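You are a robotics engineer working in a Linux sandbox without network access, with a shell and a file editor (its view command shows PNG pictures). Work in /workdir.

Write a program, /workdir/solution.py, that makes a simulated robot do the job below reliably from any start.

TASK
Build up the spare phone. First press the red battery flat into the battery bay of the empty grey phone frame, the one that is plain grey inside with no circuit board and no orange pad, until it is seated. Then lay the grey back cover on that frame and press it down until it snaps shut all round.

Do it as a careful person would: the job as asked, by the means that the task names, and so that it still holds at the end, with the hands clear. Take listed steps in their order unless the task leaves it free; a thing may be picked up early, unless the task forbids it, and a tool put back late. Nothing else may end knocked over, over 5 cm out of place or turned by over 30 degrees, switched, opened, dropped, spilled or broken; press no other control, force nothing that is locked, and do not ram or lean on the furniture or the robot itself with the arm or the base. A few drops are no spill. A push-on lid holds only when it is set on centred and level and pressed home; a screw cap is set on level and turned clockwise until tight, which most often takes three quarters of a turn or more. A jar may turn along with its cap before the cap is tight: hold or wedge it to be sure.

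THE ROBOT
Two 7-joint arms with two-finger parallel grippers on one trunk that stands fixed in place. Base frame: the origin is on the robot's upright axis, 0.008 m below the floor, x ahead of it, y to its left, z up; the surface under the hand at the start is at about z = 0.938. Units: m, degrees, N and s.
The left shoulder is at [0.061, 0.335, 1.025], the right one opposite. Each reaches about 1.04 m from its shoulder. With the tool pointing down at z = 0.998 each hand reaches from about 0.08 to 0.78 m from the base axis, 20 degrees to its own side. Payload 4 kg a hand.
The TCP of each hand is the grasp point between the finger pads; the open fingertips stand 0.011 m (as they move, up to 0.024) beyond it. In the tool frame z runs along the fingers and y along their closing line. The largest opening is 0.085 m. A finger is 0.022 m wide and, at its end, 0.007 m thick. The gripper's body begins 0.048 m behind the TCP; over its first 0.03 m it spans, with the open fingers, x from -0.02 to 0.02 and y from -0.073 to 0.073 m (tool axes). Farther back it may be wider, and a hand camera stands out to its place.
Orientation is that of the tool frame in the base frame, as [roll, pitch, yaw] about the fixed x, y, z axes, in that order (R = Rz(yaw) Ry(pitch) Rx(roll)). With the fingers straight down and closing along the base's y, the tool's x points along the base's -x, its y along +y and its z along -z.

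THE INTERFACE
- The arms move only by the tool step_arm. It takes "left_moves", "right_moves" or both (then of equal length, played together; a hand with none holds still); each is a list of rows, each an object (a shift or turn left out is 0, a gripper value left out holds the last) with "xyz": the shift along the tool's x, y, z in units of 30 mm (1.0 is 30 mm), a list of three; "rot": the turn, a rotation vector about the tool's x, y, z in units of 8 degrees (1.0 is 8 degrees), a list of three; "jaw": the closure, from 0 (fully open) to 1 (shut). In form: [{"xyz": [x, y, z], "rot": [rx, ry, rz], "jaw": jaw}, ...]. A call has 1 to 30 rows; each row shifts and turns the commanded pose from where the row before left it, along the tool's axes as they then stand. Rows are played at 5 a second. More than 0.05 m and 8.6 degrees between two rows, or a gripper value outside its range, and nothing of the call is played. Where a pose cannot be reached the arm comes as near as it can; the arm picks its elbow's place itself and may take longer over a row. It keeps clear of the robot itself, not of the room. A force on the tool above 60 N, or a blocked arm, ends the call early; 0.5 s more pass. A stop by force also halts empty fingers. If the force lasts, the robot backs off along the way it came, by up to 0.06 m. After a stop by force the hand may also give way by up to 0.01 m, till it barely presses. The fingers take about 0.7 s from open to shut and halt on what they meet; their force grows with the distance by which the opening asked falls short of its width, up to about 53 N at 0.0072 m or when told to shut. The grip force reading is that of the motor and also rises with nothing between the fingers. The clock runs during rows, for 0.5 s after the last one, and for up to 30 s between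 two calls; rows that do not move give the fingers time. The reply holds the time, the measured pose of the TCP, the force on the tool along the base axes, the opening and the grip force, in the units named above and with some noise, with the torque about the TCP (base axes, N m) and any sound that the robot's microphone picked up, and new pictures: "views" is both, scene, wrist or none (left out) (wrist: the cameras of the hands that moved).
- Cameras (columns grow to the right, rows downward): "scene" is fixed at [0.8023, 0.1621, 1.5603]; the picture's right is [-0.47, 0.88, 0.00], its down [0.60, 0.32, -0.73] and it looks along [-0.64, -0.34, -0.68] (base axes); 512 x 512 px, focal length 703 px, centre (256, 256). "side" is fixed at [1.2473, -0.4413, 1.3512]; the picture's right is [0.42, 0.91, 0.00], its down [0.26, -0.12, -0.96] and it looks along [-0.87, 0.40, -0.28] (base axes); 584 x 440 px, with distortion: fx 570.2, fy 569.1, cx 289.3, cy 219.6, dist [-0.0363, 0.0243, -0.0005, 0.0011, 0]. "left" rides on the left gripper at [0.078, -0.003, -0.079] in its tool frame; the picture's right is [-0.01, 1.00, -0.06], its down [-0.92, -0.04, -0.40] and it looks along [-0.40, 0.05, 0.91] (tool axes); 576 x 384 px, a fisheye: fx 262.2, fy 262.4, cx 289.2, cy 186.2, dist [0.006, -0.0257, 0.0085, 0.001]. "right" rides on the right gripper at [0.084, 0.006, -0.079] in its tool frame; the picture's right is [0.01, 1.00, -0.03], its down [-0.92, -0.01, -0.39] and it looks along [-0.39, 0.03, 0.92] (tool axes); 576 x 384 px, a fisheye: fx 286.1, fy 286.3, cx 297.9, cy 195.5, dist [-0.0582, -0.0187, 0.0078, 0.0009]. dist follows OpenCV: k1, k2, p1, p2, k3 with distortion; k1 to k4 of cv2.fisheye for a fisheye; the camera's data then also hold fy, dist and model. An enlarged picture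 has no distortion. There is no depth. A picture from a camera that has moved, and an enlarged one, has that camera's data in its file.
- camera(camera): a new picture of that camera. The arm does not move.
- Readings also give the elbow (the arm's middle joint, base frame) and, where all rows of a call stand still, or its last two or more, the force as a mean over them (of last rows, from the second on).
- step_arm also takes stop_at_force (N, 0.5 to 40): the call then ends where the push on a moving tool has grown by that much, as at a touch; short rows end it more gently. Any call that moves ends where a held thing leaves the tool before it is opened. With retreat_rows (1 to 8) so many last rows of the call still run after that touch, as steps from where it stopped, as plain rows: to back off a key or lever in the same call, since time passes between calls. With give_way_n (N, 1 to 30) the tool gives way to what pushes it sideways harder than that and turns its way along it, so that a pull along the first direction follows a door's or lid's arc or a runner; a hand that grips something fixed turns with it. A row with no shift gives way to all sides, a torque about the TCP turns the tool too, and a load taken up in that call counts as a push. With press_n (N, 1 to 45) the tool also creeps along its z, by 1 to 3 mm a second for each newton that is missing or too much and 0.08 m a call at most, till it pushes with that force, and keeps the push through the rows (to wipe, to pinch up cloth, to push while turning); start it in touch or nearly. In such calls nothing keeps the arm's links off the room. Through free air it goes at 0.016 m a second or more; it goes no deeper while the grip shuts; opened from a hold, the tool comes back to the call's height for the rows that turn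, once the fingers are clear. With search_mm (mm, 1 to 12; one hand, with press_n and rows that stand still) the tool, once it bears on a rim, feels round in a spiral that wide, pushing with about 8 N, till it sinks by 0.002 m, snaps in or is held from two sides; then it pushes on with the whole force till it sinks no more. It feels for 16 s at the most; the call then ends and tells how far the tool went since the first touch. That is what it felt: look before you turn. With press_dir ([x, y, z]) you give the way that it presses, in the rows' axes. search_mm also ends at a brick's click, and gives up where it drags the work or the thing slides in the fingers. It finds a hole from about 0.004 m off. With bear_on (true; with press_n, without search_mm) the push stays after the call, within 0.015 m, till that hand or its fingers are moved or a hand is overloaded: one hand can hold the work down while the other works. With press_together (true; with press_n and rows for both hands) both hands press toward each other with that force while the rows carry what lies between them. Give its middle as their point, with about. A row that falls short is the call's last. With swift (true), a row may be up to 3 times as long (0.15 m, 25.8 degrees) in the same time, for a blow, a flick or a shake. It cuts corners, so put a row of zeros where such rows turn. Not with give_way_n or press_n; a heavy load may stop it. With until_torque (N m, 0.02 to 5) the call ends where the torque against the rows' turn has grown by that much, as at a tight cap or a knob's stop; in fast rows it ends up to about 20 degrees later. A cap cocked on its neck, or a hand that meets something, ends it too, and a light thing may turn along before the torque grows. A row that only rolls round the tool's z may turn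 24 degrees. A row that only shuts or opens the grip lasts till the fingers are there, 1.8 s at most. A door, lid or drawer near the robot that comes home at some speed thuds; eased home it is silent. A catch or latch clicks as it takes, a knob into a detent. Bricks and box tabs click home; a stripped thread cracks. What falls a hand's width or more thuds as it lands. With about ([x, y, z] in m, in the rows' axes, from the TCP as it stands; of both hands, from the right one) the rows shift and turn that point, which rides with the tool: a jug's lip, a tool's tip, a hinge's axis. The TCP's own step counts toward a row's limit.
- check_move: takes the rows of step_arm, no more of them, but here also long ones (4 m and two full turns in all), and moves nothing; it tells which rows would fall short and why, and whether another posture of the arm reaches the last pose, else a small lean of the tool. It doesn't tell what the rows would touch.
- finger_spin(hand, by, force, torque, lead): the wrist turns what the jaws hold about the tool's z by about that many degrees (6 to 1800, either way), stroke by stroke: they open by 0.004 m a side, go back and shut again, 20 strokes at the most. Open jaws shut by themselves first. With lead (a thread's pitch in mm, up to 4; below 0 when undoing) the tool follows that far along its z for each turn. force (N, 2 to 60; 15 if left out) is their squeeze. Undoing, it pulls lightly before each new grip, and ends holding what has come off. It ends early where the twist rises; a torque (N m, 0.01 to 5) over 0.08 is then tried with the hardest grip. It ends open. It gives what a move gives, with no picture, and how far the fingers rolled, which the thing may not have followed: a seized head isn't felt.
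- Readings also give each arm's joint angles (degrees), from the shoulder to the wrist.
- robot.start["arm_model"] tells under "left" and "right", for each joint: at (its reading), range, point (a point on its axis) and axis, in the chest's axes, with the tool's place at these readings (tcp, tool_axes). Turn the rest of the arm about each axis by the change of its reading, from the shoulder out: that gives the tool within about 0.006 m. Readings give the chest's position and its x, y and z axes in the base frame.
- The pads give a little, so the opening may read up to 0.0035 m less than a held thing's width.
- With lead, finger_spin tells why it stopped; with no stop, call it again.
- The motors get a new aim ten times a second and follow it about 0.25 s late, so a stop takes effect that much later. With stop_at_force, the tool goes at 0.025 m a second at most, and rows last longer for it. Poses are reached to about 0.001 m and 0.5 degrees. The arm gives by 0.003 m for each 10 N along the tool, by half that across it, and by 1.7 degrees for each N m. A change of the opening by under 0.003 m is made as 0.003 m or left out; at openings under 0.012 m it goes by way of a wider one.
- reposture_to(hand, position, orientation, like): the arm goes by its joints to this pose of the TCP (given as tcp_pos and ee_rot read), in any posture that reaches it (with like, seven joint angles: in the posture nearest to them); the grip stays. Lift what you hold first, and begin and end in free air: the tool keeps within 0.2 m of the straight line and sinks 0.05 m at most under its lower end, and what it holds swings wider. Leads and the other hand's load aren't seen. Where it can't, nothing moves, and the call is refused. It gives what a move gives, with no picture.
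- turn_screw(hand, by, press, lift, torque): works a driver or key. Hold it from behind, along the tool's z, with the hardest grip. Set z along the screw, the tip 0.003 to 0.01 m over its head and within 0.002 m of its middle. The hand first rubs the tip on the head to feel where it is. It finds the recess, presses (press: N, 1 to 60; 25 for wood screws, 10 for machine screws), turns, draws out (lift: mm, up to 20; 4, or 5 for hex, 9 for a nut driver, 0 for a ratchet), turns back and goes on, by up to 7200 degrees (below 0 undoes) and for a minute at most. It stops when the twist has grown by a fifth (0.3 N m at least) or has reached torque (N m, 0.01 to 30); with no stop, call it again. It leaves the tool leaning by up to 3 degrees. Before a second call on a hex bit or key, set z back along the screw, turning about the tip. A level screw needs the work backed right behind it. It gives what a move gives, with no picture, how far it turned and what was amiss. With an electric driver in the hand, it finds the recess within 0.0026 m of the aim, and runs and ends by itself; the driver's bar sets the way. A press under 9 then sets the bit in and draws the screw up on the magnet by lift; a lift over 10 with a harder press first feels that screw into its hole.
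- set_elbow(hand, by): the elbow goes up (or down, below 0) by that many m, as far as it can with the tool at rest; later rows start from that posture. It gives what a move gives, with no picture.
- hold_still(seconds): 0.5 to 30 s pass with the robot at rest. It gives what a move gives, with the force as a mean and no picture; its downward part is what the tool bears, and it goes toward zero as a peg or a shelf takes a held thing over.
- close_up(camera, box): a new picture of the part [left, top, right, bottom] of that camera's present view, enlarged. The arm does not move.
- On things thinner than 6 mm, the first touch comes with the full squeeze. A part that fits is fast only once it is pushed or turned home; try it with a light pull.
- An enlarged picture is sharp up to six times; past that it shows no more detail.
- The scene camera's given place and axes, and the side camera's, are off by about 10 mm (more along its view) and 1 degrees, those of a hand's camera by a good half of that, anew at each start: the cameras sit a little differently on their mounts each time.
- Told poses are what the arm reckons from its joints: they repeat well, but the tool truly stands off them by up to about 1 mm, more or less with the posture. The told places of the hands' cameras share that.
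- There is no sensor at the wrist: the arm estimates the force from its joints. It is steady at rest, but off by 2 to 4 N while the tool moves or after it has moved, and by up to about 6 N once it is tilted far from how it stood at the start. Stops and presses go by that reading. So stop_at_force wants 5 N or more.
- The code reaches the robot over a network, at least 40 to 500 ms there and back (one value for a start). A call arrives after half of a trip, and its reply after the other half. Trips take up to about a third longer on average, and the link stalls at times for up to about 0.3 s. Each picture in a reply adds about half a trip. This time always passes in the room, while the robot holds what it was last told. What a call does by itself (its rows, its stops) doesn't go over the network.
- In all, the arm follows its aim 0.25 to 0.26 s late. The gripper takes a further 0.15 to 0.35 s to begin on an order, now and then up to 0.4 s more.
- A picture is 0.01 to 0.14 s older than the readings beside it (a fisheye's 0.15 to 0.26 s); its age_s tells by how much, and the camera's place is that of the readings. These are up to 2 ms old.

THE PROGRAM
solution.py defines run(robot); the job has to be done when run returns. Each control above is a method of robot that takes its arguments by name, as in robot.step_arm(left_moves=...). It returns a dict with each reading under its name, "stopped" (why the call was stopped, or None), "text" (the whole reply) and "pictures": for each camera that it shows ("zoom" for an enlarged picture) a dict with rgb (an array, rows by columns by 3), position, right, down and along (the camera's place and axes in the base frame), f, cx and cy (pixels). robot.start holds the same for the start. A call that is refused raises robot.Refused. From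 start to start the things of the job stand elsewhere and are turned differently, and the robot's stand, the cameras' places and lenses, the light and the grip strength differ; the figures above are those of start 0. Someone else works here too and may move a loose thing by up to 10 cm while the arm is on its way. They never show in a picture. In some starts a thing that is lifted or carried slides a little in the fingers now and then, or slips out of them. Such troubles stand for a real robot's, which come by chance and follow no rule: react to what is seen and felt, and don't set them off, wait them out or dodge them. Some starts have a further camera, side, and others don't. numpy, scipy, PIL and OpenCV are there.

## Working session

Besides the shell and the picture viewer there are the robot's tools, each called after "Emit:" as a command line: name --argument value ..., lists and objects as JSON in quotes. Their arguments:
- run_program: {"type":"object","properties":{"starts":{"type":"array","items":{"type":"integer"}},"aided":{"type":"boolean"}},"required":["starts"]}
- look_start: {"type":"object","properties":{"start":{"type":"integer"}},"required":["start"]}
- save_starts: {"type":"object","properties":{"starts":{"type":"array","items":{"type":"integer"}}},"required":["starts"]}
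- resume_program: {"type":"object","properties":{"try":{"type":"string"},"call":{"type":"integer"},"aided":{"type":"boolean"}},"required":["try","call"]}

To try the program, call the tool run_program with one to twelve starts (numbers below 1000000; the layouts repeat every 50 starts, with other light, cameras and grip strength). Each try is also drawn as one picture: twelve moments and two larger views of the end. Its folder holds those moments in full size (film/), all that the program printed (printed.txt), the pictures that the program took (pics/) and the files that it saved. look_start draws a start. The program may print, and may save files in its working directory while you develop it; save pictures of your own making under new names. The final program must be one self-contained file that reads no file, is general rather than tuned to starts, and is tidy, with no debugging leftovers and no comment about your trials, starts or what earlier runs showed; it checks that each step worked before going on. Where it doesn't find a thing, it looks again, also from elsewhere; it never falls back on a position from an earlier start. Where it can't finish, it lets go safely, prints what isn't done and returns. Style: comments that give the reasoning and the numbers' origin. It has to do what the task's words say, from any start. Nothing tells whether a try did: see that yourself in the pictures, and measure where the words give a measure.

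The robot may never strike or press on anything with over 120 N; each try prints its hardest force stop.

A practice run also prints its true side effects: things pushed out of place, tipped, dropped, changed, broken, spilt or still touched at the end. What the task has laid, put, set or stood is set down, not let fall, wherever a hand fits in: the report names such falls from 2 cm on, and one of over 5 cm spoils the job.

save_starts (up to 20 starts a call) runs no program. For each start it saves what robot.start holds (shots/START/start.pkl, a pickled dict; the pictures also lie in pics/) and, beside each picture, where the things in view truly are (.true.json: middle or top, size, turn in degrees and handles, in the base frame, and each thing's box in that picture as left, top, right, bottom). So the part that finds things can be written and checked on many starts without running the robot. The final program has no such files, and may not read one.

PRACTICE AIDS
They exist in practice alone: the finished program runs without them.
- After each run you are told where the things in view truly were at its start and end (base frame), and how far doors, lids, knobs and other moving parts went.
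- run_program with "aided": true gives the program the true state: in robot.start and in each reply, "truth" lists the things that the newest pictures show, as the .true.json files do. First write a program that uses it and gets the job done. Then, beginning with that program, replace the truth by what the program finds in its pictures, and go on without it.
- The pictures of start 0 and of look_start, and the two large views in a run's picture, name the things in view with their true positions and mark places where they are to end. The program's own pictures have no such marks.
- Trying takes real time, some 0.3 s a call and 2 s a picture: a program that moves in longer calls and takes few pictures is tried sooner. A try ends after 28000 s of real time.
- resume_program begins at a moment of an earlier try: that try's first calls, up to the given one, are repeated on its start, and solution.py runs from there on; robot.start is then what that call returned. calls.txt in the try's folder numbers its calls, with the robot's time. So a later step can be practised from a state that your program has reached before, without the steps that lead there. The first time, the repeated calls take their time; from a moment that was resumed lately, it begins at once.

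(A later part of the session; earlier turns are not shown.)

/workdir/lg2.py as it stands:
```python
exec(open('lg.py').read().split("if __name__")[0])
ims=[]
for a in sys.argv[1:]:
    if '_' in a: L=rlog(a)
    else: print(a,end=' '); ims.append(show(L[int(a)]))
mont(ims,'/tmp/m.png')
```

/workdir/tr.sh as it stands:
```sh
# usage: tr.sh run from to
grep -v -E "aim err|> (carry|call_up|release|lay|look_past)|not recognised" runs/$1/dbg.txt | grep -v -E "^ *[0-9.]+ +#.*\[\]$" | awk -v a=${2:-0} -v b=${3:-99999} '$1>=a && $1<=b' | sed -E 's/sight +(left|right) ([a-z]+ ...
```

Emit:
run_program --starts '[100,103,105,108,111,114]'

```text
start 100: the program ran to its end; ended at 943 s after 490 calls; force stops 0; side effects: none; picture: runs/032_start100/film.png
truly, at the start (base frame, m): spare phone frame middle [0.42, -0.027, 0.941], turned -96.0 degrees; red phone battery middle [0.425, 0.13, 0.94], turned 87.0 degrees; scrap shield can middle [0.603, 0.081, 0.946], turned 106.0 degrees; scrap shield can middle [0.598, 0.063, 0.946], turned -134.0 degrees; steel scrap dish middle [0.606, 0.071, 0.947], turned 106.0 degrees; scrap shield can middle [0.617, 0.068, 0.946], turned -14.0 degrees; corroded green board middle [0.62, 0.232, 0.939], turned -174.0 degrees; cleaner start button middle [0.705, 0.197, 1.011], slid to -0.0 (shut 0.0, open 0.003); grey back cover middle [0.446, -0.195, 0.941], turned -175.0 degrees; hot plate dial middle [0.706, 0.025, 0.996], turned to 0.0 degrees (shut 0.0, open 90.0); battery bracket middle [0.603, -0.119, 0.945], turned to 0.0 degrees (shut 0.0, open 95.0); green phone battery middle [0.638, -0.108, 0.942], turned 139.0 degrees; black phone under repair middle [0.625, -0.123, 0.941], turned 139.0 degrees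; ultrasonic cleaner middle [0.795, 0.231, 0.984], turned -94.0 degrees; cleaner lid middle [0.82, 0.23, 1.033], turned to -0.0 degrees (shut 0.0, open 100.0); screen hot plate middle [0.811, 0.055, 0.971], turned -94.0 degrees
truly, at the end (base frame, m): spare phone frame middle [0.422, -0.032, 0.941], turned -96.0 degrees; alcohol dispenser dish middle [0.61, -0.499, 1.023], slid to -0.0 (shut 0.0, open 0.005); alcohol dispenser middle [0.61, -0.499, 0.977], turned 94.0 degrees; black back cover middle [0.609, -0.361, 0.942], turned 173.0 degrees; customer phone middle [0.609, -0.361, 0.941], turned 173.0 degrees; blue opening pick middle [0.746, -0.451, 0.948], turned 106.0 degrees; corroded green board middle [0.62, 0.232, 0.939], turned -174.0 degrees; phone middle frame middle [0.732, -0.356, 0.95], turned 179.0 degrees; soldering iron lead middle [0.689, 0.67, 0.942]; cleaner start button middle [0.705, 0.197, 1.011], slid to -0.0 (shut 0.0, open 0.003); small green antenna board middle [0.747, -0.288, 0.952], turned 179.0 degrees; curing lamp button middle [0.816, 0.351, 1.007], slid to -0.0 (shut 0.0, open 0.003); blue keypad board middle [0.812, -0.512, 0.95], turned 100.0 degrees; charging port board middle [0.796, -0.36, 0.948], turned 74.0 degrees
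truly, parts that move: cleaner start button slides from 0 (shut) to 3 (open) mm: -0 at the start, -0 to -0 on the way, -0 at the end; hot plate dial turns from 0 (shut) to 90 (open) degrees: 0 at the start, 0 to 0 on the way, 0 at the end; battery bracket turns from 0 (shut) to 95 (open) degrees: 0 at the start, 0 to 0 on the way, 0 at the end; cleaner lid turns from 0 (shut) to 100 (open) degrees: -0 at the start, -0 to -0 on the way, -0 at the end; phone power key slides from 0 (shut) to 1 (open) mm: -0 at the start, -0 to -0 on the way, -0 at the end; alcohol dispenser dish slides from 0 (shut) to 5 (open) mm: -0 at the start, -0 to -0 on the way, -0 at the end; curing lamp button slides from 0 (shut) to 3 (open) mm: -0 at the start, -0 to -0 on the way, -0 at the end
Looking again: the battery slipped out of the fingers.
Looking again: the battery slipped out of the fingers.
Looking again: the battery had to be pushed to a better place.
Looking again: the battery slipped out of the fingers.
Looking again: the battery slipped out of the fingers.
Looking again: the battery slipped out of the fingers.
Looking again: the battery slipped out of the fingers.
Looking again: the battery slipped out of the fingers.
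Looking again: the battery lies askew on the frame.
The battery is pressed home, with a snap; its top is 5.7 to 5.7 mm above the table.
Looking again: the cover slipped out of the fingers.
Looking again: the cover had to be pushed to a better place.
Looking again: the cover slipped out of the fingers.
Looking again: the cover slipped out of the fingers.
Looking again: the cover slipped out of the fingers.
Looking again: the cover slipped out of the fingers.
Looking again: the cover slipped out of the fingers.
The cover is pressed home, with a snap; its top is 7.3 to 7.7 mm above the table.

start 103: the program ran to its end; ended at 724 s after 403 calls; force stops 0; side effects: none; picture: runs/032_start103/film.png
truly, at the start (base frame, m): spare phone frame middle [0.545, 0.176, 0.935], turned 15.0 degrees; grey back cover middle [0.475, -0.122, 0.936], turned -165.0 degrees; red phone battery middle [0.442, 0.198, 0.934], turned 88.0 degrees; corroded green board middle [0.619, 0.345, 0.933], turned 176.0 degrees; phone power key middle [0.63, -0.259, 0.935], slid to -0.0 (shut 0.0, open 0.001); scrap shield can middle [0.635, 0.219, 0.94], turned 98.0 degrees; scrap shield can middle [0.628, 0.201, 0.94], turned -142.0 degrees; battery bracket middle [0.647, -0.009, 0.939], turned to 0.0 degrees (shut 0.0, open 95.0); cleaner start button middle [0.711, 0.312, 1.005], slid to -0.0 (shut 0.0, open 0.003); steel scrap dish middle [0.637, 0.208, 0.942], turned 98.0 degrees; scrap shield can middle [0.647, 0.204, 0.94], turned -22.0 degrees; black back cover middle [0.671, -0.245, 0.936], turned 171.0 degrees; customer phone middle [0.671, -0.245, 0.935], turned 171.0 degrees; black phone under repair middle [0.669, -0.015, 0.936], turned 135.0 degrees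; green phone battery middle [0.683, 0.0, 0.936], turned 135.0 degrees; hot plate dial middle [0.73, 0.141, 0.99], turned to 0.0 degrees (shut 0.0, open 90.0)
truly, at the end (base frame, m): spare phone frame middle [0.547, 0.175, 0.935], turned 15.0 degrees; alcohol dispenser dish middle [0.657, -0.435, 1.018], slid to -0.0 (shut 0.0, open 0.005); alcohol dispenser middle [0.657, -0.435, 0.971], turned 85.0 degrees; corroded green board middle [0.619, 0.345, 0.933], turned 176.0 degrees; cleaner start button middle [0.711, 0.312, 1.005], slid to -0.0 (shut 0.0, open 0.003); scrap shield can middle [0.636, 0.219, 0.94], turned 98.0 degrees; grey back cover middle [0.547, 0.175, 0.936], turned 15.0 degrees; black back cover middle [0.671, -0.245, 0.936], turned 171.0 degrees; customer phone middle [0.671, -0.245, 0.935], turned 171.0 degrees; scrap shield can middle [0.629, 0.201, 0.94], turned -142.0 degrees; steel scrap dish middle [0.637, 0.208, 0.942], turned 98.0 degrees; scrap shield can middle [0.648, 0.204, 0.94], turned -22.0 degrees; red phone battery middle [0.552, 0.155, 0.936], turned 16.0 degrees; cleaner lid middle [0.822, 0.357, 1.028], turned to -0.0 degrees (shut 0.0, open 100.0); ultrasonic cleaner middle [0.797, 0.356, 0.978], turned -88.0 degrees
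truly, parts that move: phone power key slides from 0 (shut) to 1 (open) mm: -0 at the start, -0 to -0 on the way, -0 at the end; battery bracket turns from 0 (shut) to 95 (open) degrees: 0 at the start, 0 to 0 on the way, 0 at the end; cleaner start button slides from 0 (shut) to 3 (open) mm: -0 at the start, -0 to -0 on the way, -0 at the end; hot plate dial turns from 0 (shut) to 90 (open) degrees: 0 at the start, 0 to 0 on the way, 0 at the end; alcohol dispenser dish slides from 0 (shut) to 5 (open) mm: -0 at the start, -0 to -0 on the way, -0 at the end; cleaner lid turns from 0 (shut) to 100 (open) degrees: -0 at the start, -0 to -0 on the way, -0 at the end; curing lamp button slides from 0 (shut) to 3 (open) mm: -0 at the start, -0 to -0 on the way, -0 at the end
Looking again: the battery slipped out of the fingers.
Looking again: the battery had to be pushed to a better place.
Looking again: the battery slipped out of the fingers.
Looking again: the battery slipped out of the fingers.
Looking again: the battery slipped out of the fingers.
Looking again: the battery slipped out of the fingers.
The battery is pressed home, with a snap; its top is 5.6 to 6.0 mm above the table.
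Looking again: the cover slipped out of the fingers.
Looking again: the cover had to be pushed to a better place.
Looking again: the cover slipped out of the fingers.
Looking again: the cover slipped out of the fingers.
Looking again: the cover slipped out of the fingers.
Looking again: the cover slipped out of the fingers.
Looking again: the cover slipped out of the fingers.
The cover is pressed home, with a snap; its top is 7.5 to 7.7 mm above the table.

start 105: the program ran to its end; ended at 800 s after 424 calls; force stops 0; side effects: none; picture: runs/032_start105/film.png
truly, at the start (base frame, m): spare phone frame middle [0.511, -0.07, 0.929], turned 68.0 degrees; grey back cover middle [0.508, -0.239, 0.93], turned -176.0 degrees; red phone battery middle [0.534, 0.083, 0.928], turned 91.0 degrees; battery bracket middle [0.686, -0.19, 0.933], turned to 0.0 degrees (shut 0.0, open 95.0); black phone under repair middle [0.708, -0.183, 0.93], turned 169.0 degrees; green phone battery middle [0.712, -0.164, 0.93], turned 169.0 degrees; black back cover middle [0.675, -0.408, 0.93], turned -168.0 degrees; customer phone middle [0.675, -0.408, 0.929], turned -168.0 degrees; steel scrap dish middle [0.714, 0.001, 0.936], turned 75.0 degrees; alcohol dispenser dish middle [0.599, -0.587, 1.012], slid to -0.0 (shut 0.0, open 0.005); corroded green board middle [0.724, 0.196, 0.928], turned 169.0 degrees; alcohol dispenser middle [0.599, -0.587, 0.965], turned 141.0 degrees
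truly, at the end (base frame, m): spare phone frame middle [0.591, -0.092, 0.929], turned 69.0 degrees; alcohol dispenser dish middle [0.599, -0.587, 1.012], slid to -0.0 (shut 0.0, open 0.005); alcohol dispenser middle [0.599, -0.587, 0.965], turned 141.0 degrees; black back cover middle [0.675, -0.408, 0.93], turned -168.0 degrees; customer phone middle [0.675, -0.408, 0.929], turned -168.0 degrees; phone middle frame middle [0.807, -0.411, 0.939], turned 177.0 degrees
truly, parts that move: battery bracket turns from 0 (shut) to 95 (open) degrees: 0 at the start, 0 to 0 on the way, 0 at the end; alcohol dispenser dish slides from 0 (shut) to 5 (open) mm: -0 at the start, -0 to -0 on the way, -0 at the end; cleaner start button slides from 0 (shut) to 3 (open) mm: -0 at the start, -0 to -0 on the way, -0 at the end; hot plate dial turns from 0 (shut) to 90 (open) degrees: 0 at the start, 0 to 0 on the way, 0 at the end; cleaner lid turns from 0 (shut) to 100 (open) degrees: -0 at the start, -0 to -0 on the way, -0 at the end; bracket screw turns from 0 (shut) to 720 (open) degrees: 0 at the start, 0 to 0 on the way, 0 at the end
Looking again: the battery slipped out of the fingers.
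Looking again: the battery slipped out of the fingers.
Looking again: the battery had to be pushed to a better place.
Looking again: the battery had to be pushed to a better place.
Looking again: the battery slipped out of the fingers.
Looking again: the battery slipped out of the fingers.
Looking again: the battery had to be pushed to a better place.
The battery is pressed home, with a snap; its top is 5.8 to 6.0 mm above the table.
Looking again: the cover slipped out of the fingers.
Looking again: the cover slipped out of the fingers.
Looking again: the cover slipped out of the fingers.
Looking again: the cover slipped out of the fingers.
Looking again: the cover slipped out of the fingers.
Looking again: the cover slipped out of the fingers.
The cover is pressed home, with a snap; its top is 7.5 to 7.6 mm above the table.

start 108: the program ran to its end; ended at 1099 s after 1031 calls; force stops 0; side effects: none; picture: runs/032_start108/film.png
truly, at the start (base frame, m): spare phone frame middle [0.553, -0.054, 0.934], turned -26.0 degrees; red phone battery middle [0.486, 0.086, 0.933], turned 77.0 degrees; grey back cover middle [0.477, -0.244, 0.934], turned -168.0 degrees; scrap shield can middle [0.638, 0.082, 0.939], turned -145.0 degrees; scrap shield can middle [0.646, 0.099, 0.939], turned 95.0 degrees; steel scrap dish middle [0.647, 0.088, 0.94], turned 95.0 degrees; scrap shield can middle [0.657, 0.084, 0.939], turned -25.0 degrees; corroded green board middle [0.692, 0.197, 0.932], turned 162.0 degrees; battery bracket middle [0.647, -0.143, 0.938], turned to 0.0 degrees (shut 0.0, open 95.0); cleaner start button middle [0.773, 0.152, 1.004], slid to -0.0 (shut 0.0, open 0.003); black phone under repair middle [0.667, -0.154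, 0.934], turned 123.0 degrees; phone power key middle [0.605, -0.41, 0.934], slid to -0.0 (shut 0.0, open 0.001); green phone battery middle [0.684, -0.143, 0.935], turned 123.0 degrees; hot plate dial middle [0.764, -0.02, 0.989], turned to 0.0 degrees (shut 0.0, open 90.0); black back cover middle [0.643, -0.392, 0.935], turned 178.0 degrees; customer phone middle [0.643, -0.392, 0.934], turned 178.0 degrees
truly, at the end (base frame, m): spare phone frame middle [0.524, -0.034, 0.934], turned -23.0 degrees; alcohol dispenser dish middle [0.617, -0.561, 1.016], slid to -0.0 (shut 0.0, open 0.005); alcohol dispenser middle [0.617, -0.561, 0.97], turned 112.0 degrees; black back cover middle [0.643, -0.392, 0.935], turned 178.0 degrees; customer phone middle [0.643, -0.392, 0.934], turned 178.0 degrees; phone middle frame middle [0.768, -0.402, 0.943], turned 176.0 degrees; small green antenna board middle [0.786, -0.335, 0.945], turned 176.0 degrees
truly, parts that move: battery bracket turns from 0 (shut) to 95 (open) degrees: 0 at the start, 0 to 0 on the way, 0 at the end; cleaner start button slides from 0 (shut) to 3 (open) mm: -0 at the start, -0 to -0 on the way, -0 at the end; phone power key slides from 0 (shut) to 1 (open) mm: -0 at the start, -0 to -0 on the way, -0 at the end; hot plate dial turns from 0 (shut) to 90 (open) degrees: 0 at the start, 0 to 0 on the way, 0 at the end; bracket screw turns from 0 (shut) to 720 (open) degrees: 0 at the start, 0 to 0 on the way, 0 at the end; cleaner lid turns from 0 (shut) to 100 (open) degrees: -0 at the start, -0 to -0 on the way, -0 at the end; alcohol dispenser dish slides from 0 (shut) to 5 (open) mm: -0 at the start, -0 to -0 on the way, -0 at the end; curing lamp button slides from 0 (shut) to 3 (open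) mm: -0 at the start, -0 to -0 on the way, -0 at the end
Looking again: the battery slipped out of the fingers.
Looking again: the battery slipped out of the fingers.
Looking again: the battery slipped out of the fingers.
Looking again: the battery slipped out of the fingers.
Looking again: the battery had to be pushed to a better place.
The battery is pressed home, with a snap; its top is 5.2 to 5.6 mm above the table.
Looking again: the cover slipped out of the fingers.
Looking again: the cover slipped out of the fingers.
Looking again: the cover slipped out of the fingers.
Looking again: the cover slipped out of the fingers.
Looking again: the cover slipped out of the fingers.
Looking again: the cover slipped out of the fingers.
Looking again: the cover had to be pushed to a better place.
Looking again: the cover slipped out of the fingers.
Looking again: the frame is no longer where it was.
Looking again: the frame is no longer where it was.
Looking again: the frame is no longer where it was.
Looking again: the frame was not seen from enough sides to check the camera.
Looking again: the frame was not seen from enough sides to check the camera.
Looking again: the frame was not seen from enough sides to check the camera.
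Looking again: the frame was not seen from enough sides to check the camera.
Not done: the cover is not pressed home.

start 111: the program ran to its end; ended at 601 s after 415 calls; force stops 0; side effects: none; picture: runs/032_start111/film.png
truly, at the start (base frame, m): spare phone frame middle [0.43, 0.071, 0.934], turned 122.0 degrees; red phone battery middle [0.415, 0.214, 0.933], turned 93.0 degrees; grey back cover middle [0.453, -0.108, 0.935], turned -176.0 degrees; scrap shield can middle [0.567, 0.208, 0.94], turned -156.0 degrees; scrap shield can middle [0.578, 0.224, 0.94], turned 84.0 degrees; steel scrap dish middle [0.577, 0.213, 0.941], turned 84.0 degrees; scrap shield can middle [0.586, 0.206, 0.94], turned -36.0 degrees; corroded green board middle [0.564, 0.359, 0.932], turned 180.0 degrees; cleaner start button middle [0.658, 0.334, 1.004], slid to -0.0 (shut 0.0, open 0.003); hot plate dial middle [0.688, 0.164, 0.989], turned to 0.0 degrees (shut 0.0, open 90.0); battery bracket middle [0.619, -0.027, 0.938], turned to 0.0 degrees (shut 0.0, open 95.0); green phone battery middle [0.603, 0.007, 0.935], turned -123.0 degrees; black phone under repair middle [0.62, -0.004, 0.935], turned -123.0 degrees; black back cover middle [0.651, -0.243, 0.935], turned -176.0 degrees; customer phone middle [0.651, -0.243, 0.934], turned -176.0 degrees; ultrasonic cleaner middle [0.74, 0.383, 0.977], turned -84.0 degrees
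truly, at the end (base frame, m): spare phone frame middle [0.432, 0.069, 0.934], turned 122.0 degrees; alcohol dispenser dish middle [0.651, -0.39, 1.017], slid to -0.0 (shut 0.0, open 0.005); corroded green board middle [0.564, 0.359, 0.932], turned 180.0 degrees; cleaner start button middle [0.658, 0.334, 1.004], slid to -0.0 (shut 0.0, open 0.003); alcohol dispenser middle [0.651, -0.39, 0.97], turned 55.0 degrees; cleaner lid middle [0.765, 0.386, 1.027], turned to -0.0 degrees (shut 0.0, open 100.0); phone power key middle [0.615, -0.265, 0.934], slid to -0.0 (shut 0.0, open 0.001); ultrasonic cleaner middle [0.74, 0.383, 0.977], turned -84.0 degrees; scrap shield can middle [0.578, 0.224, 0.94], turned 84.0 degrees; scrap shield can middle [0.567, 0.208, 0.94], turned -156.0 degrees; steel scrap dish middle [0.577, 0.213, 0.941], turned 84.0 degrees; scrap shield can middle [0.586, 0.206, 0.94], turned -36.0 degrees; black back cover middle [0.651, -0.243, 0.935], turned -176.0 degrees; customer phone middle [0.651, -0.243, 0.934], turned -176.0 degrees; curing lamp tray middle [0.772, 0.547, 0.945], slid to 0.0 (shut 0.0, open 0.175); glue curing lamp middle [0.8, 0.55, 0.964], turned -84.0 degrees
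truly, parts that move: cleaner start button slides from 0 (shut) to 3 (open) mm: -0 at the start, -0 to -0 on the way, -0 at the end; hot plate dial turns from 0 (shut) to 90 (open) degrees: 0 at the start, 0 to 0 on the way, 0 at the end; battery bracket turns from 0 (shut) to 95 (open) degrees: 0 at the start, 0 to 0 on the way, 0 at the end; alcohol dispenser dish slides from 0 (shut) to 5 (open) mm: -0 at the start, -0 to -0 on the way, -0 at the end; phone power key slides from 0 (shut) to 1 (open) mm: -0 at the start, -0 to -0 on the way, -0 at the end; bracket screw turns from 0 (shut) to 720 (open) degrees: 0 at the start, 0 to 0 on the way, 0 at the end; curing lamp button slides from 0 (shut) to 3 (open) mm: -0 at the start, -0 to -0 on the way, -0 at the end; cleaner lid turns from 0 (shut) to 100 (open) degrees: -0 at the start, -0 to -0 on the way, -0 at the end
Looking again: the battery slipped out of the fingers.
Looking again: the battery had to be pushed to a better place.
Looking again: the battery slipped out of the fingers.
Looking again: the battery slipped out of the fingers.
Looking again: the battery slipped out of the fingers.
Looking again: the battery slipped out of the fingers.
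The battery is pressed home, with a snap; its top is 5.7 to 5.8 mm above the table.
Looking again: the cover slipped out of the fingers.
Looking again: the cover slipped out of the fingers.
Looking again: the cover slipped out of the fingers.
Looking again: the cover slipped out of the fingers.
Looking again: the cover slipped out of the fingers.
Looking again: the cover slipped out of the fingers.
The cover is pressed home, with a snap; its top is 7.3 to 7.6 mm above the table.

start 114: the program ran to its end; ended at 885 s after 758 calls; force stops 0; side effects: none; picture: runs/032_start114/film.png
truly, at the start (base frame, m): spare phone frame middle [0.349, -0.016, 0.939], turned -161.0 degrees; grey back cover middle [0.444, -0.216, 0.94], turned 168.0 degrees; red phone battery middle [0.414, 0.113, 0.938], turned 75.0 degrees; battery bracket middle [0.615, -0.129, 0.943], turned to 0.0 degrees (shut 0.0, open 95.0); black phone under repair middle [0.634, -0.116, 0.94], turned -175.0 degrees; green phone battery middle [0.632, -0.096, 0.94], turned -175.0 degrees; black back cover middle [0.633, -0.352, 0.94], turned 171.0 degrees; scrap shield can middle [0.572, 0.09, 0.944], turned 170.0 degrees; steel scrap dish middle [0.583, 0.088, 0.946], turned 50.0 degrees; scrap shield can middle [0.59, 0.097, 0.944], turned 50.0 degrees; scrap shield can middle [0.587, 0.078, 0.944], turned -70.0 degrees; alcohol dispenser dish middle [0.628, -0.492, 1.022], slid to -0.0 (shut 0.0, open 0.005); corroded green board middle [0.603, 0.247, 0.937], turned 166.0 degrees; alcohol dispenser middle [0.628, -0.492, 0.975], turned 90.0 degrees; cleaner start button middle [0.69, 0.209, 1.009], slid to -0.0 (shut 0.0, open 0.003); hot plate dial middle [0.704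, 0.037, 0.994], turned to 0.0 degrees (shut 0.0, open 90.0)
truly, at the end (base frame, m): spare phone frame middle [0.342, 0.0, 0.939], turned -159.0 degrees; alcohol dispenser dish middle [0.628, -0.492, 1.022], slid to -0.0 (shut 0.0, open 0.005); alcohol dispenser middle [0.628, -0.492, 0.975], turned 90.0 degrees; phone power key middle [0.593, -0.365, 0.939], slid to -0.0 (shut 0.0, open 0.001); black back cover middle [0.633, -0.352, 0.94], turned 171.0 degrees; customer phone middle [0.633, -0.352, 0.939], turned 171.0 degrees; corroded green board middle [0.603, 0.247, 0.937], turned 166.0 degrees; soldering iron lead middle [0.639, 0.679, 0.94]; curing lamp button middle [0.789, 0.371, 1.005], slid to -0.0 (shut 0.0, open 0.003); blue opening pick middle [0.779, -0.435, 0.946], turned 111.0 degrees; phone middle frame middle [0.758, -0.341, 0.948], turned -176.0 degrees; coin vibration motor middle [0.732, -0.274, 0.95], turned -176.0 degrees; small steel strip middle [0.749, -0.273, 0.95], turned -176.0 degrees; battery charger middle [0.808, 0.545, 0.946], turned -89.0 degrees; bracket screw middle [0.616, -0.145, 0.944], turned to 0.0 degrees (shut 0.0, open 720.0); cleaner lid middle [0.802, 0.25, 1.032], turned to -0.0 degrees (shut 0.0, open 100.0)
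truly, parts that move: battery bracket turns from 0 (shut) to 95 (open) degrees: 0 at the start, 0 to 0 on the way, 0 at the end; alcohol dispenser dish slides from 0 (shut) to 5 (open) mm: -0 at the start, -0 to -0 on the way, -0 at the end; cleaner start button slides from 0 (shut) to 3 (open) mm: -0 at the start, -0 to -0 on the way, -0 at the end; hot plate dial turns from 0 (shut) to 90 (open) degrees: 0 at the start, 0 to 0 on the way, 0 at the end; cleaner lid turns from 0 (shut) to 100 (open) degrees: -0 at the start, -0 to -0 on the way, -0 at the end; curing lamp button slides from 0 (shut) to 3 (open) mm: -0 at the start, -0 to -0 on the way, -0 at the end; bracket screw turns from 0 (shut) to 720 (open) degrees: 0 at the start, 0 to 0 on the way, 0 at the end; phone power key slides from 0 (shut) to 1 (open) mm: -0 at the start, -0 to -0 on the way, -0 at the end
Looking again: the battery slipped out of the fingers.
Looking again: the battery had to be pushed to a better place.
Looking again: the battery slipped out of the fingers.
Looking again: the battery slipped out of the fingers.
Looking again: the battery slipped out of the fingers.
Looking again: the battery slipped out of the fingers.
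The battery is pressed home, with a snap; its top is 5.7 to 5.9 mm above the table.
Looking again: the cover slipped out of the fingers.
Looking again: the cover had to be pushed to a better place.
Looking again: the cover slipped out of the fingers.
Looking again: the cover slipped out of the fingers.
Looking again: the cover slipped out of the fingers.
Looking again: the cover had to be pushed to a better place.
Looking again: the cover is no longer where it was.
Looking again: the cover is no longer where it was.
Looking again: the cover is no longer where it was.
Looking again: the frame is no longer where it was.
Looking again: the frame is no longer where it was.
Looking again: the frame is no longer where it was.
Not done: the cover is not pressed home.
```

```bash
cd /workdir && grep -n -E "DROP cover|shove|PRINT" runs/032_start108/dbg.txt | cut -c1-150 | tail -24; echo; grep -n -E "DROP cover|shove|PRINT" runs/032_start114/dbg.txt | cut -c1-150 | tail -22
```

```text
107: 276.2 DROP cover 77.7 -8.3 -2.4
110: 278.9 PRINT Looking again: the cover slipped out of the fingers.
123: 304.9 DROP cover -33.4 -23.1 2.3
125: 310.1 PRINT Looking again: the cover slipped out of the fingers.
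138: 334.0 DROP cover -42.0 -0.3 -6.4
140: 337.2 PRINT Looking again: the cover slipped out of the fingers.
153: 362.0 DROP cover -10.3 8.5 0.8
155: 365.1 PRINT Looking again: the cover slipped out of the fingers.
168: 389.6 DROP cover 4.0 13.5 0.5
170: 392.8 PRINT Looking again: the cover slipped out of the fingers.
184: 417.2 DROP cover 6.9 5.9 1.5
186: 420.3 PRINT Looking again: the cover slipped out of the fingers.
199: 447.5 > shove cover [567.44 -44.12 941.29 y-24.55 t4.89] rel [5.73 13.04 9.86 y0.73 t4.76]
201: 459.6    shoved to [-1.54 -73.72 22.81 y90.04 t5.10]
202: 461.1 PRINT Looking again: the cover had to be pushed to a better place.
217: 484.1 PRINT Looking again: the cover slipped out of the fingers.
228: 501.8 PRINT Looking again: the frame is no longer where it was.
318: 560.7 PRINT Looking again: the frame is no longer where it was.
408: 614.6 PRINT Looking again: the frame is no longer where it was.
560: 736.5 PRINT Looking again: the frame was not seen from enough sides to check the camera.
706: 856.2 PRINT Looking again: the frame was not seen from enough sides to check the camera.
856: 974.4 PRINT Looking again: the frame was not seen from enough sides to check the camera.
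1002:1092.5 PRINT Looking again: the frame was not seen from enough sides to check the camera.
1003:1092.5 PRINT Not done: the cover is not pressed home.

112: 291.4 PRINT The battery is pressed home, with a snap; its top is 5.7 to 5.9 mm above the table.
121: 310.5 DROP cover 81.9 24.7 -3.5
123: 315.0 PRINT Looking again: the cover slipped out of the fingers.
133: 333.7 > shove cover [434.25 -13.21 935.90 y-165.73 t0.00] rel [-82.16 24.21 0.10 y-3.70 t0.09]
135: 349.4    shoved to [-0.11 -43.62 25.30 y-90.27 t0.45]
136: 351.0 PRINT Looking again: the cover had to be pushed to a better place.
147: 373.0 DROP cover -32.1 12.5 1.9
149: 376.7 PRINT Looking again: the cover slipped out of the fingers.
162: 402.5 DROP cover -31.3 6.7 -6.1
164: 406.0 PRINT Looking again: the cover slipped out of the fingers.
177: 432.1 DROP cover 9.7 -2.4 -4.6
179: 435.5 PRINT Looking again: the cover slipped out of the fingers.
193: 466.0 > shove cover [341.28 -13.25 946.29 y-161.67 t6.37] rel [6.23 -4.19 10.31 y0.38 t6.33]
195: 480.4    shoved to [-2.78 72.46 21.54 y-90.35 t6.63]
196: 482.0 PRINT Looking again: the cover had to be pushed to a better place.
209: 484.7 PRINT Looking again: the cover is no longer where it was.
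348: 569.3 PRINT Looking again: the cover is no longer where it was.
477: 649.8 PRINT Looking again: the cover is no longer where it was.
557: 716.3 PRINT Looking again: the frame is no longer where it was.
694: 794.0 PRINT Looking again: the frame is no longer where it was.
835: 877.9 PRINT Looking again: the frame is no longer where it was.
836: 877.9 PRINT Not done: the cover is not pressed home.
```

```bash
cd /workdir && sh tr.sh 032_start108 417 545 | grep -v "> None" | cut -c1-140; echo; sh tr.sh 032_start114 432 720 | grep -v "> None" | cut -c1-140; python3 lg.py 032_start108 | awk '$2>420 && $2<503' | cut -c1-24 | tr '\n' ';'; python3 lg.py 032_start114 | awk '$2>435 && $2<490' | cut -c1-24 | tr '\n' ';'
```

```text
 417.2 DROP cover 6.9 5.9 1.5
 420.3 PRINT Looking again: the cover slipped out of the fingers.
 425.8 see right cover -> Fit(0.85 [567.21 -44.47 940.95 y-24.53 t4.92])
 428.9 see right cover -> Fit(0.84 [567.45 -44.11 941.30 y-24.55 t4.91])
 428.9 rests_in_seat  cover -> False
 428.9 > pick  cover 0.00
 432.1 see right cover -> Fit(0.85 [567.44 -44.12 941.29 y-24.55 t4.89])
 441.1 touch 3.45
 444.4    #301 step_arm  [0.5681, -0.0428, 0.9584] [-2.4, 0.2, 0.2] 0.0724 [28.0, 44.8, -1.1, 55.5, -0.8, 83.7, 36.8] ['stopped in row 3 (ri
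 444.4 closed 72.4 tips 11.70
 447.5 > shove cover [567.44 -44.12 941.29 y-24.55 t4.89] rel [5.73 13.04 9.86 y0.73 t4.76]
 456.4 feel  [528.66 -129.66 931.60 y-24.55 t0.00] -> 11.50
 459.6    shoved to [-1.54 -73.72 22.81 y90.04 t5.10]
 461.1 PRINT Looking again: the cover had to be pushed to a better place.
 463.7 see right cover -> Fit(0.86 [586.34 -35.16 936.77 y-24.28 t3.81])
 466.7 see right cover -> Fit(0.87 [586.19 -35.25 936.62 y-24.21 t3.09])
 466.7 rests_in_seat  cover -> False
 466.7 > pick  cover 0.00
 469.9 see right cover -> Fit(0.88 [586.22 -35.17 936.46 y-24.22 t3.21])
 478.1 touch 3.45
 481.2 closed 75.5 tips 4.61
 484.1    #328 step_arm  [0.4697, -0.0114, 0.9598] [-0.2, -1.5, 0.0] 0.0717 [36.0, 32.5, -3.1, 78.2, 1.9, 69.5, 25.5] ['stopped in row 5 (ri
 484.1 PRINT Looking again: the cover slipped out of the fingers.
 490.0 see right cover -> Fit(0.89 [484.37 -14.07 935.47 y-24.96 t4.33])
 493.6 see right frame -> Fit(1.00 [667.51 -154.96 931.30 y123.20 t0.08])
 501.8 PRINT Looking again: the frame is no longer where it was.
 501.8 > survey 
 517.3 see right cover -> Fit(0.83 [484.42 -12.68 933.38 y-24.88 t4.35])

 432.1 DROP cover 9.7 -2.4 -4.6
 435.5 PRINT Looking again: the cover slipped out of the fingers.
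 441.3 see right cover -> Fit(0.69 [341.70 -13.98 945.09 y-161.94 t8.68])
 444.7 see right cover -> Fit(0.56 [341.38 -13.31 946.44 y-161.52 t5.27])
 444.7 rests_in_seat  cover -> False
 444.7 > pick  cover 0.00
 448.6 see right cover -> Fit(0.57 [341.28 -13.25 946.29 y-161.67 t6.37])
 448.6 hindrance [0 0 0 0 0 1 1 1 1 1 1 1 1 1 1 1 1 1 1 1 2]
 458.9 touch -0.91
 462.7    #290 step_arm  [0.3324, 0.0163, 0.9633] [-0.2, 1.6, 3.7] 0.0724 [41.3, 19.4, -15.9, 100.3, 9.5, 55.4, 47.2] ['stopped in row 5 (ri
 462.7 closed 72.4 tips 12.30
 466.0 > shove cover [341.28 -13.25 946.29 y-161.67 t6.37] rel [6.23 -4.19 10.31 y0.38 t6.33]
 477.1 feel  [371.02 -102.40 935.90 y-161.67 t0.00] -> 0.20
 480.4    shoved to [-2.78 72.46 21.54 y-90.35 t6.63]
 482.0 PRINT Looking again: the cover had to be pushed to a better place.
 484.7 PRINT Looking again: the cover is no longer where it was.
 484.7 > survey 
 518.1 see right cover -> Fit(0.96 [632.72 -350.87 936.61 y170.64 t0.23])
 518.1 hole_is_empty view [632.72 -350.87 936.61 y170.64 t0.23] -> False
 555.6 see right cover -> Fit(0.98 [633.16 -351.51 936.13 y170.70 t0.36])
 555.6 hole_is_empty view [633.16 -351.51 936.13 y170.70 t0.36] -> False
 569.3 PRINT Looking again: the cover is no longer where it was.
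 569.3 > survey 
 600.7 see right cover -> Fit(0.96 [632.53 -351.09 936.00 y170.61 t0.18])
 600.7 hole_is_empty view [632.53 -351.09 936.00 y170.61 t0.18] -> False
 636.3 see right cover -> Fit(0.97 [633.22 -351.38 935.86 y170.71 t0.40])
 636.3 hole_is_empty view [633.22 -351.38 935.86 y170.71 t0.40] -> False
 649.8 PRINT Looking again: the cover is no longer where it was.
 649.8 > survey 
 663.9 see left frame -> Fit(1.00 [633.21 -116.85 930.46 y-174.77 t0.35])
 678.6 see right cover -> Fit(0.96 [632.72 -351.04 936.21 y170.62 t0.23])
 678.6 hole_is_empty view [632.72 -351.04 936.21 y170.62 t0.23] -> False
 705.6 see right cover -> Fit(0.98 [632.97 -351.33 936.00 y170.69 t0.38])
 705.6 hole_is_empty view [632.97 -351.33 936.00 y170.69 t0.38] -> False
 716.3 PRINT Looking again: the frame is no longer where it was.
 716.3 > survey 
52 425.8 right cover ((1;53 428.9 right cover ((1;54 428.9 right frame ((1;55 432.1 right cover ((1;56 463.7 right cover ((1;57 466.7 right cover ((1;58 466.7 right frame ((1;59 469.9 right cover ((1;60 490.0 right cover ((1;61 493.6 right frame ((1;62 493.6 right frame ((1;63 493.6 right frame ((1;64 501.8 right frame ((1;47 441.3 right cover ((1;48 444.7 right cover ((1;49 444.7 right frame ((1;50 448.6 right cover ((1;51 484.7 right cover ((1;52 484.7 right cover ((1;53 484.7 right cover ((1;54 484.7 right cover ((1;55 484.7 right cover ((1;56 484.7 right cover ((1;
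```

```bash
cd /workdir && python3 lg.py 032_start114 | grep frame | grep -v None | tail -2;  python3 lg.py 032_start108 | sed -n 62,66p; i=$(python3 lg.py 032_start114 | grep frame | grep -v None | tail -1 | cut -d' ' -f1); python3 lg2.py 032_start108 55 59 60 61 63 032_start114 48 51 52 $i
```

```text
37 357.1 right frame ((10, 10, 1.5, 0.3, 0.3, 5),) [348.62 -15.52 935.90 y-162.03 t0.00] [348.48 -15.29 935.97 y-162.03 t0.16]
188 663.9 left frame ((10, 10, 10, 2, 2, 5),) [615.00 -100.50 951.77 y6.00 t0.00] [633.21 -116.85 930.46 y-174.77 t0.35]
61 493.6 right frame ((10, 10, 1.5, 0.3, 0.3, 5),) [556.67 -53.45 931.60 y-25.28 t0.00] None
62 493.6 right frame ((10, 10, 1.5, 0.3, 0.3, 5),) [486.67 -15.95 931.60 y156.00 t0.00] None
63 493.6 right frame ((10, 10, 1.5, 0.3, 0.3, 5),) [659.17 -143.45 931.60 y117.00 t0.00] [667.51 -154.96 931.30 y123.20 t0.08]
64 501.8 right frame ((10, 10, 1.5, 0.3, 0.3, 5),) [667.51 -154.96 931.60 y123.20 t0.00] None
65 517.3 left frame ((10, 10, 10, 2, 2, 5),) [468.30 -7.10 951.75 y153.00 t0.00] None
Still running in the background as job /tmp/bash_jobs.1000/65036b84890b (pid 9061).
```

View /tmp/m.png

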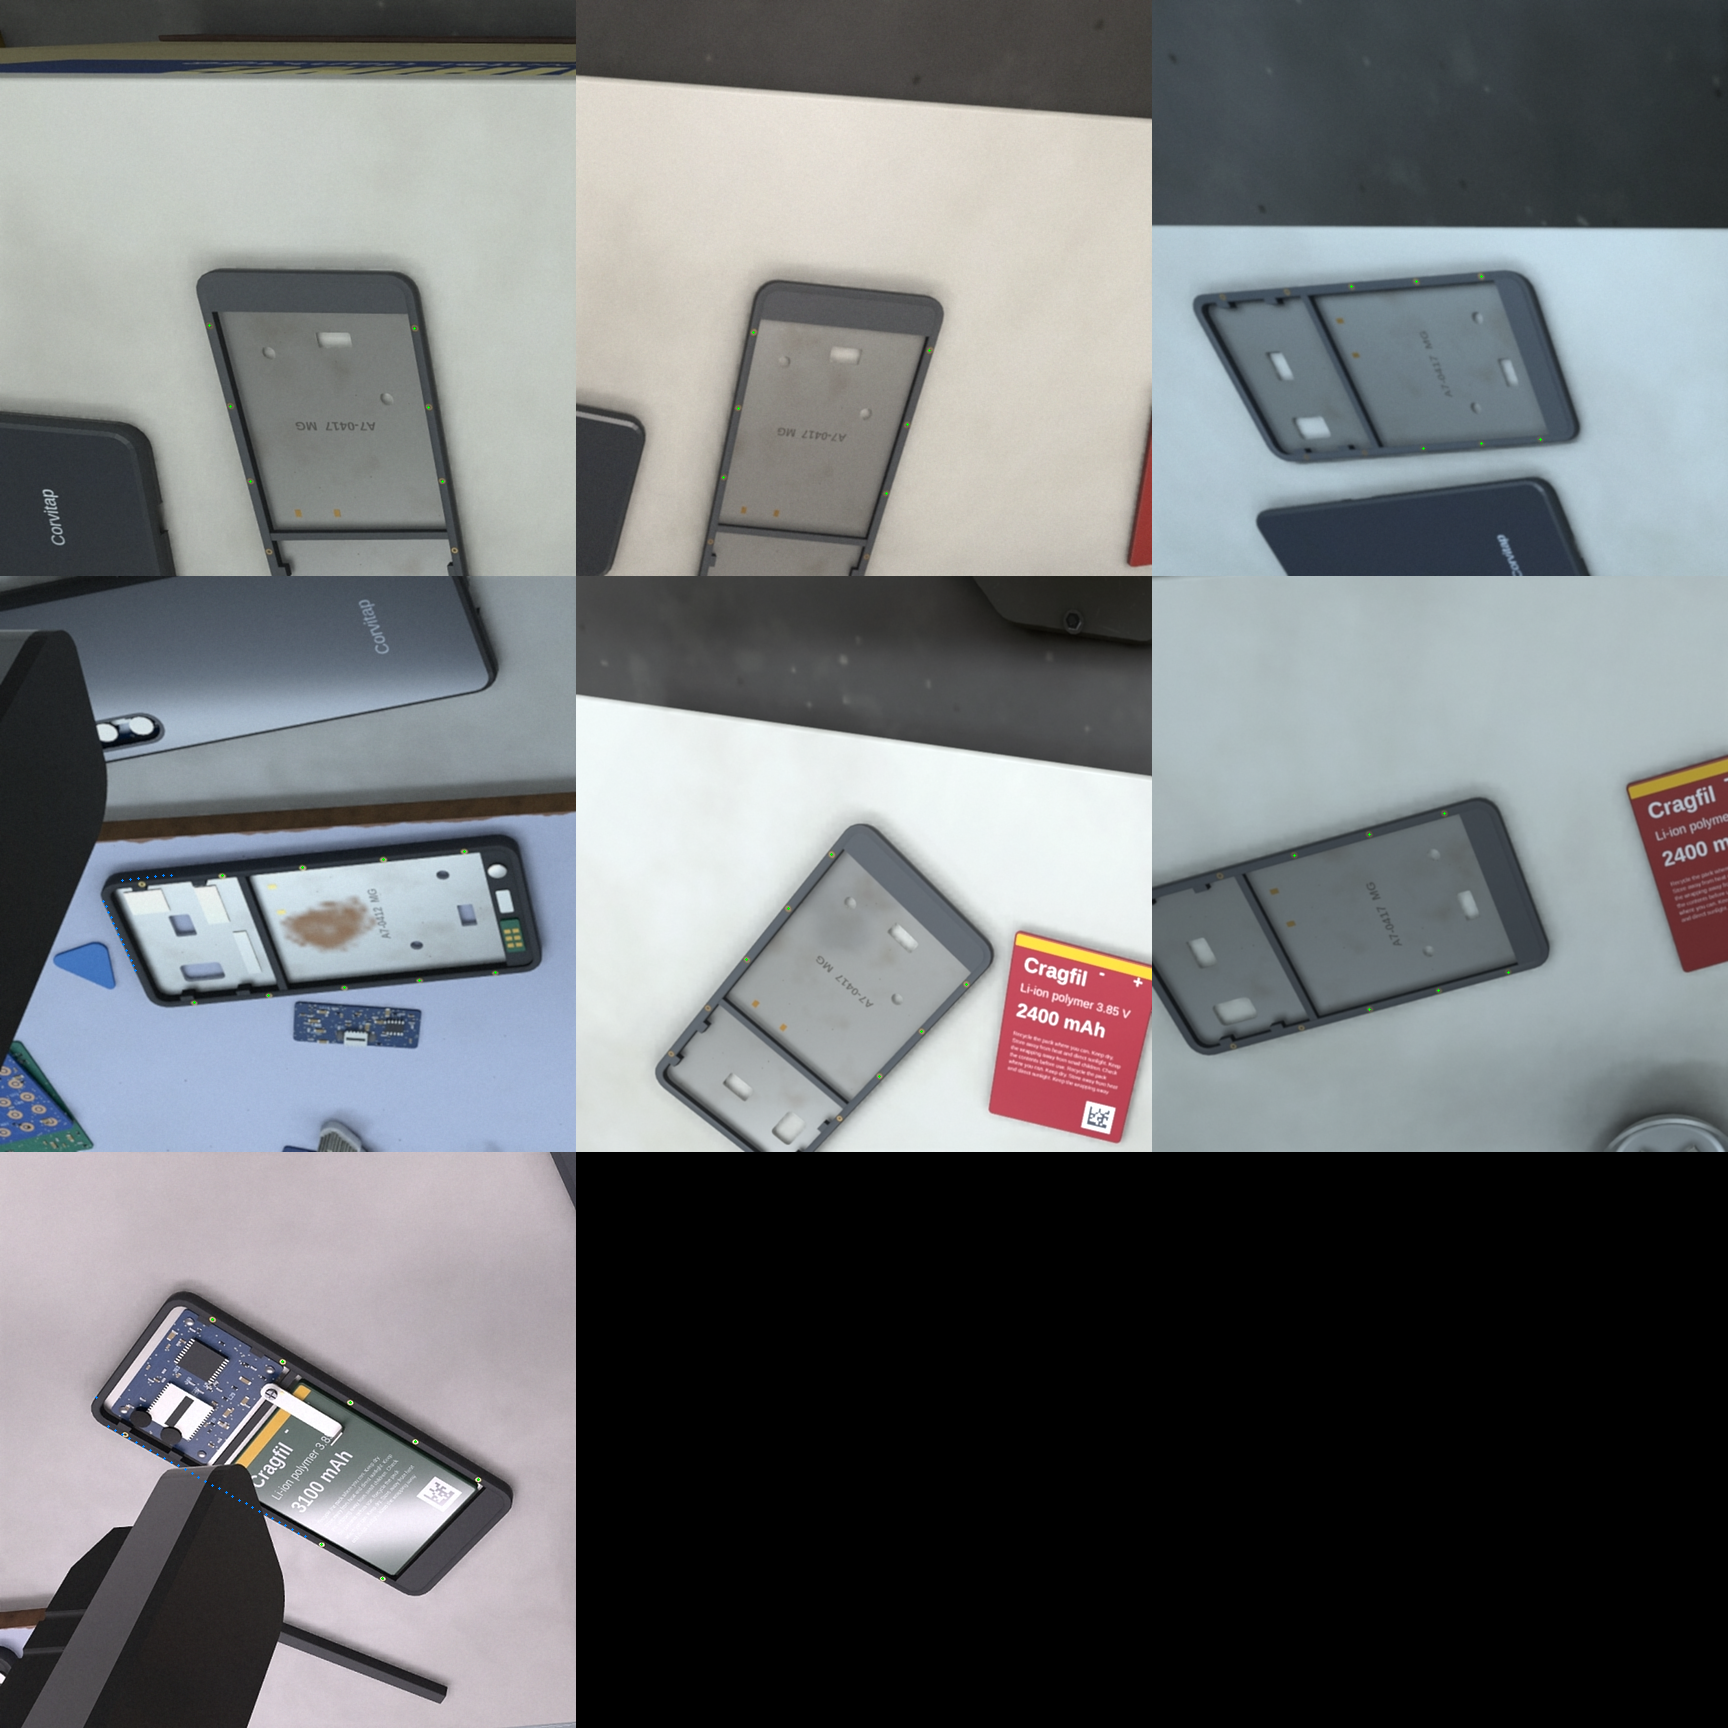

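```bash
cd /workdir && cat lg.py && cat lg2.py && cat build.sh && wc -l src/*.py && free -m
```

```text
exec(open('dat.py').read())
from collections import namedtuple
Load=namedtuple('Load','part in_tool origin')
PARTS={p.name:p for p in (FRAME,COVER,BATTERY)}
def tilt_of(pose): return float(np.degrees(np.arccos(min(abs(pose[2, 2]), 1.0))))
def ps(p): return 'None' if p is None else '[%.2f %.2f %.2f y%.2f t%.2f]'%(*p[:3,3]*1e3,yaw_of(p),tilt_of(p))
def six(d): return np.concatenate([d[:3,3]*1e3,np.degrees(Rotation.from_matrix(d[:3,:3]).as_rotvec())])
def rlog(name):
    L=pickle.load(open(f'runs/{name}/log.pkl','rb'))
    for e in L:
        h=FH(e['hand'],e['cit']); h.mount=e['mount']; h.calibrated=e['cal']; h.opening=e['opening']; h.side=1 if e['hand']=='left' else -1
        h.load=e['load'] and Load(PARTS[e['load'][0]],e['load'][1],None)
        e['view']=View(e['pic'],h); e['P']=PARTS[e['part']]
    return L
def show(e):
    f=recognise(e['view'],e['P'],e['guess'],*e['doubts'])
    if f is None:
        f=fit_part(e['view'],e['P'],e['guess'],*e['doubts'],2.5*MM)
        print('  unrecognised; plain fit',f.support,ps(f.pose),[top_end_sign(e['view'],e['P'],f.pose@turn(a)) for a in (0,180)],foreign_share(e['view'],e['P'],f.pose))
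    return draw(e['view'],[(e['P'],f)])
if __name__=='__main__':
    L=rlog(sys.argv[1])
    if len(sys.argv)==2:
        for i,e in enumerate(L): print(i,'%.1f'%e['t'],e['hand'],e['part'],e['doubts'],ps(e['guess']),ps(e['pose']))
    else:
        mont([show(L[int(i)]) for i in sys.argv[2:]],'/tmp/m.png')
exec(open('lg.py').read().split("if __name__")[0])
ims=[]
for a in sys.argv[1:]:
    if '_' in a: L=rlog(a)
    else: print(a,end=' '); ims.append(show(L[int(a)]))
mont(ims,'/tmp/m.png')
cd /workdir; cat src/a_vision.py src/b_hand.py src/c_job.py $@ > solution.py; python3 -m py_compile solution.py
  593 src/a_vision.py
  236 src/b_hand.py
  576 src/c_job.py
   20 src/e_drop.py
   28 src/e_misc.py
   23 src/e_search.py
   21 src/e_slip.py
   17 src/e_tol.py
   42 src/x_collect.py
  103 src/x_debug.py
 1659 total
               total        used        free      shared  buff/cache   available
Mem:            3984         276        3789          13          85        3708
Swap:              0           0           0
```

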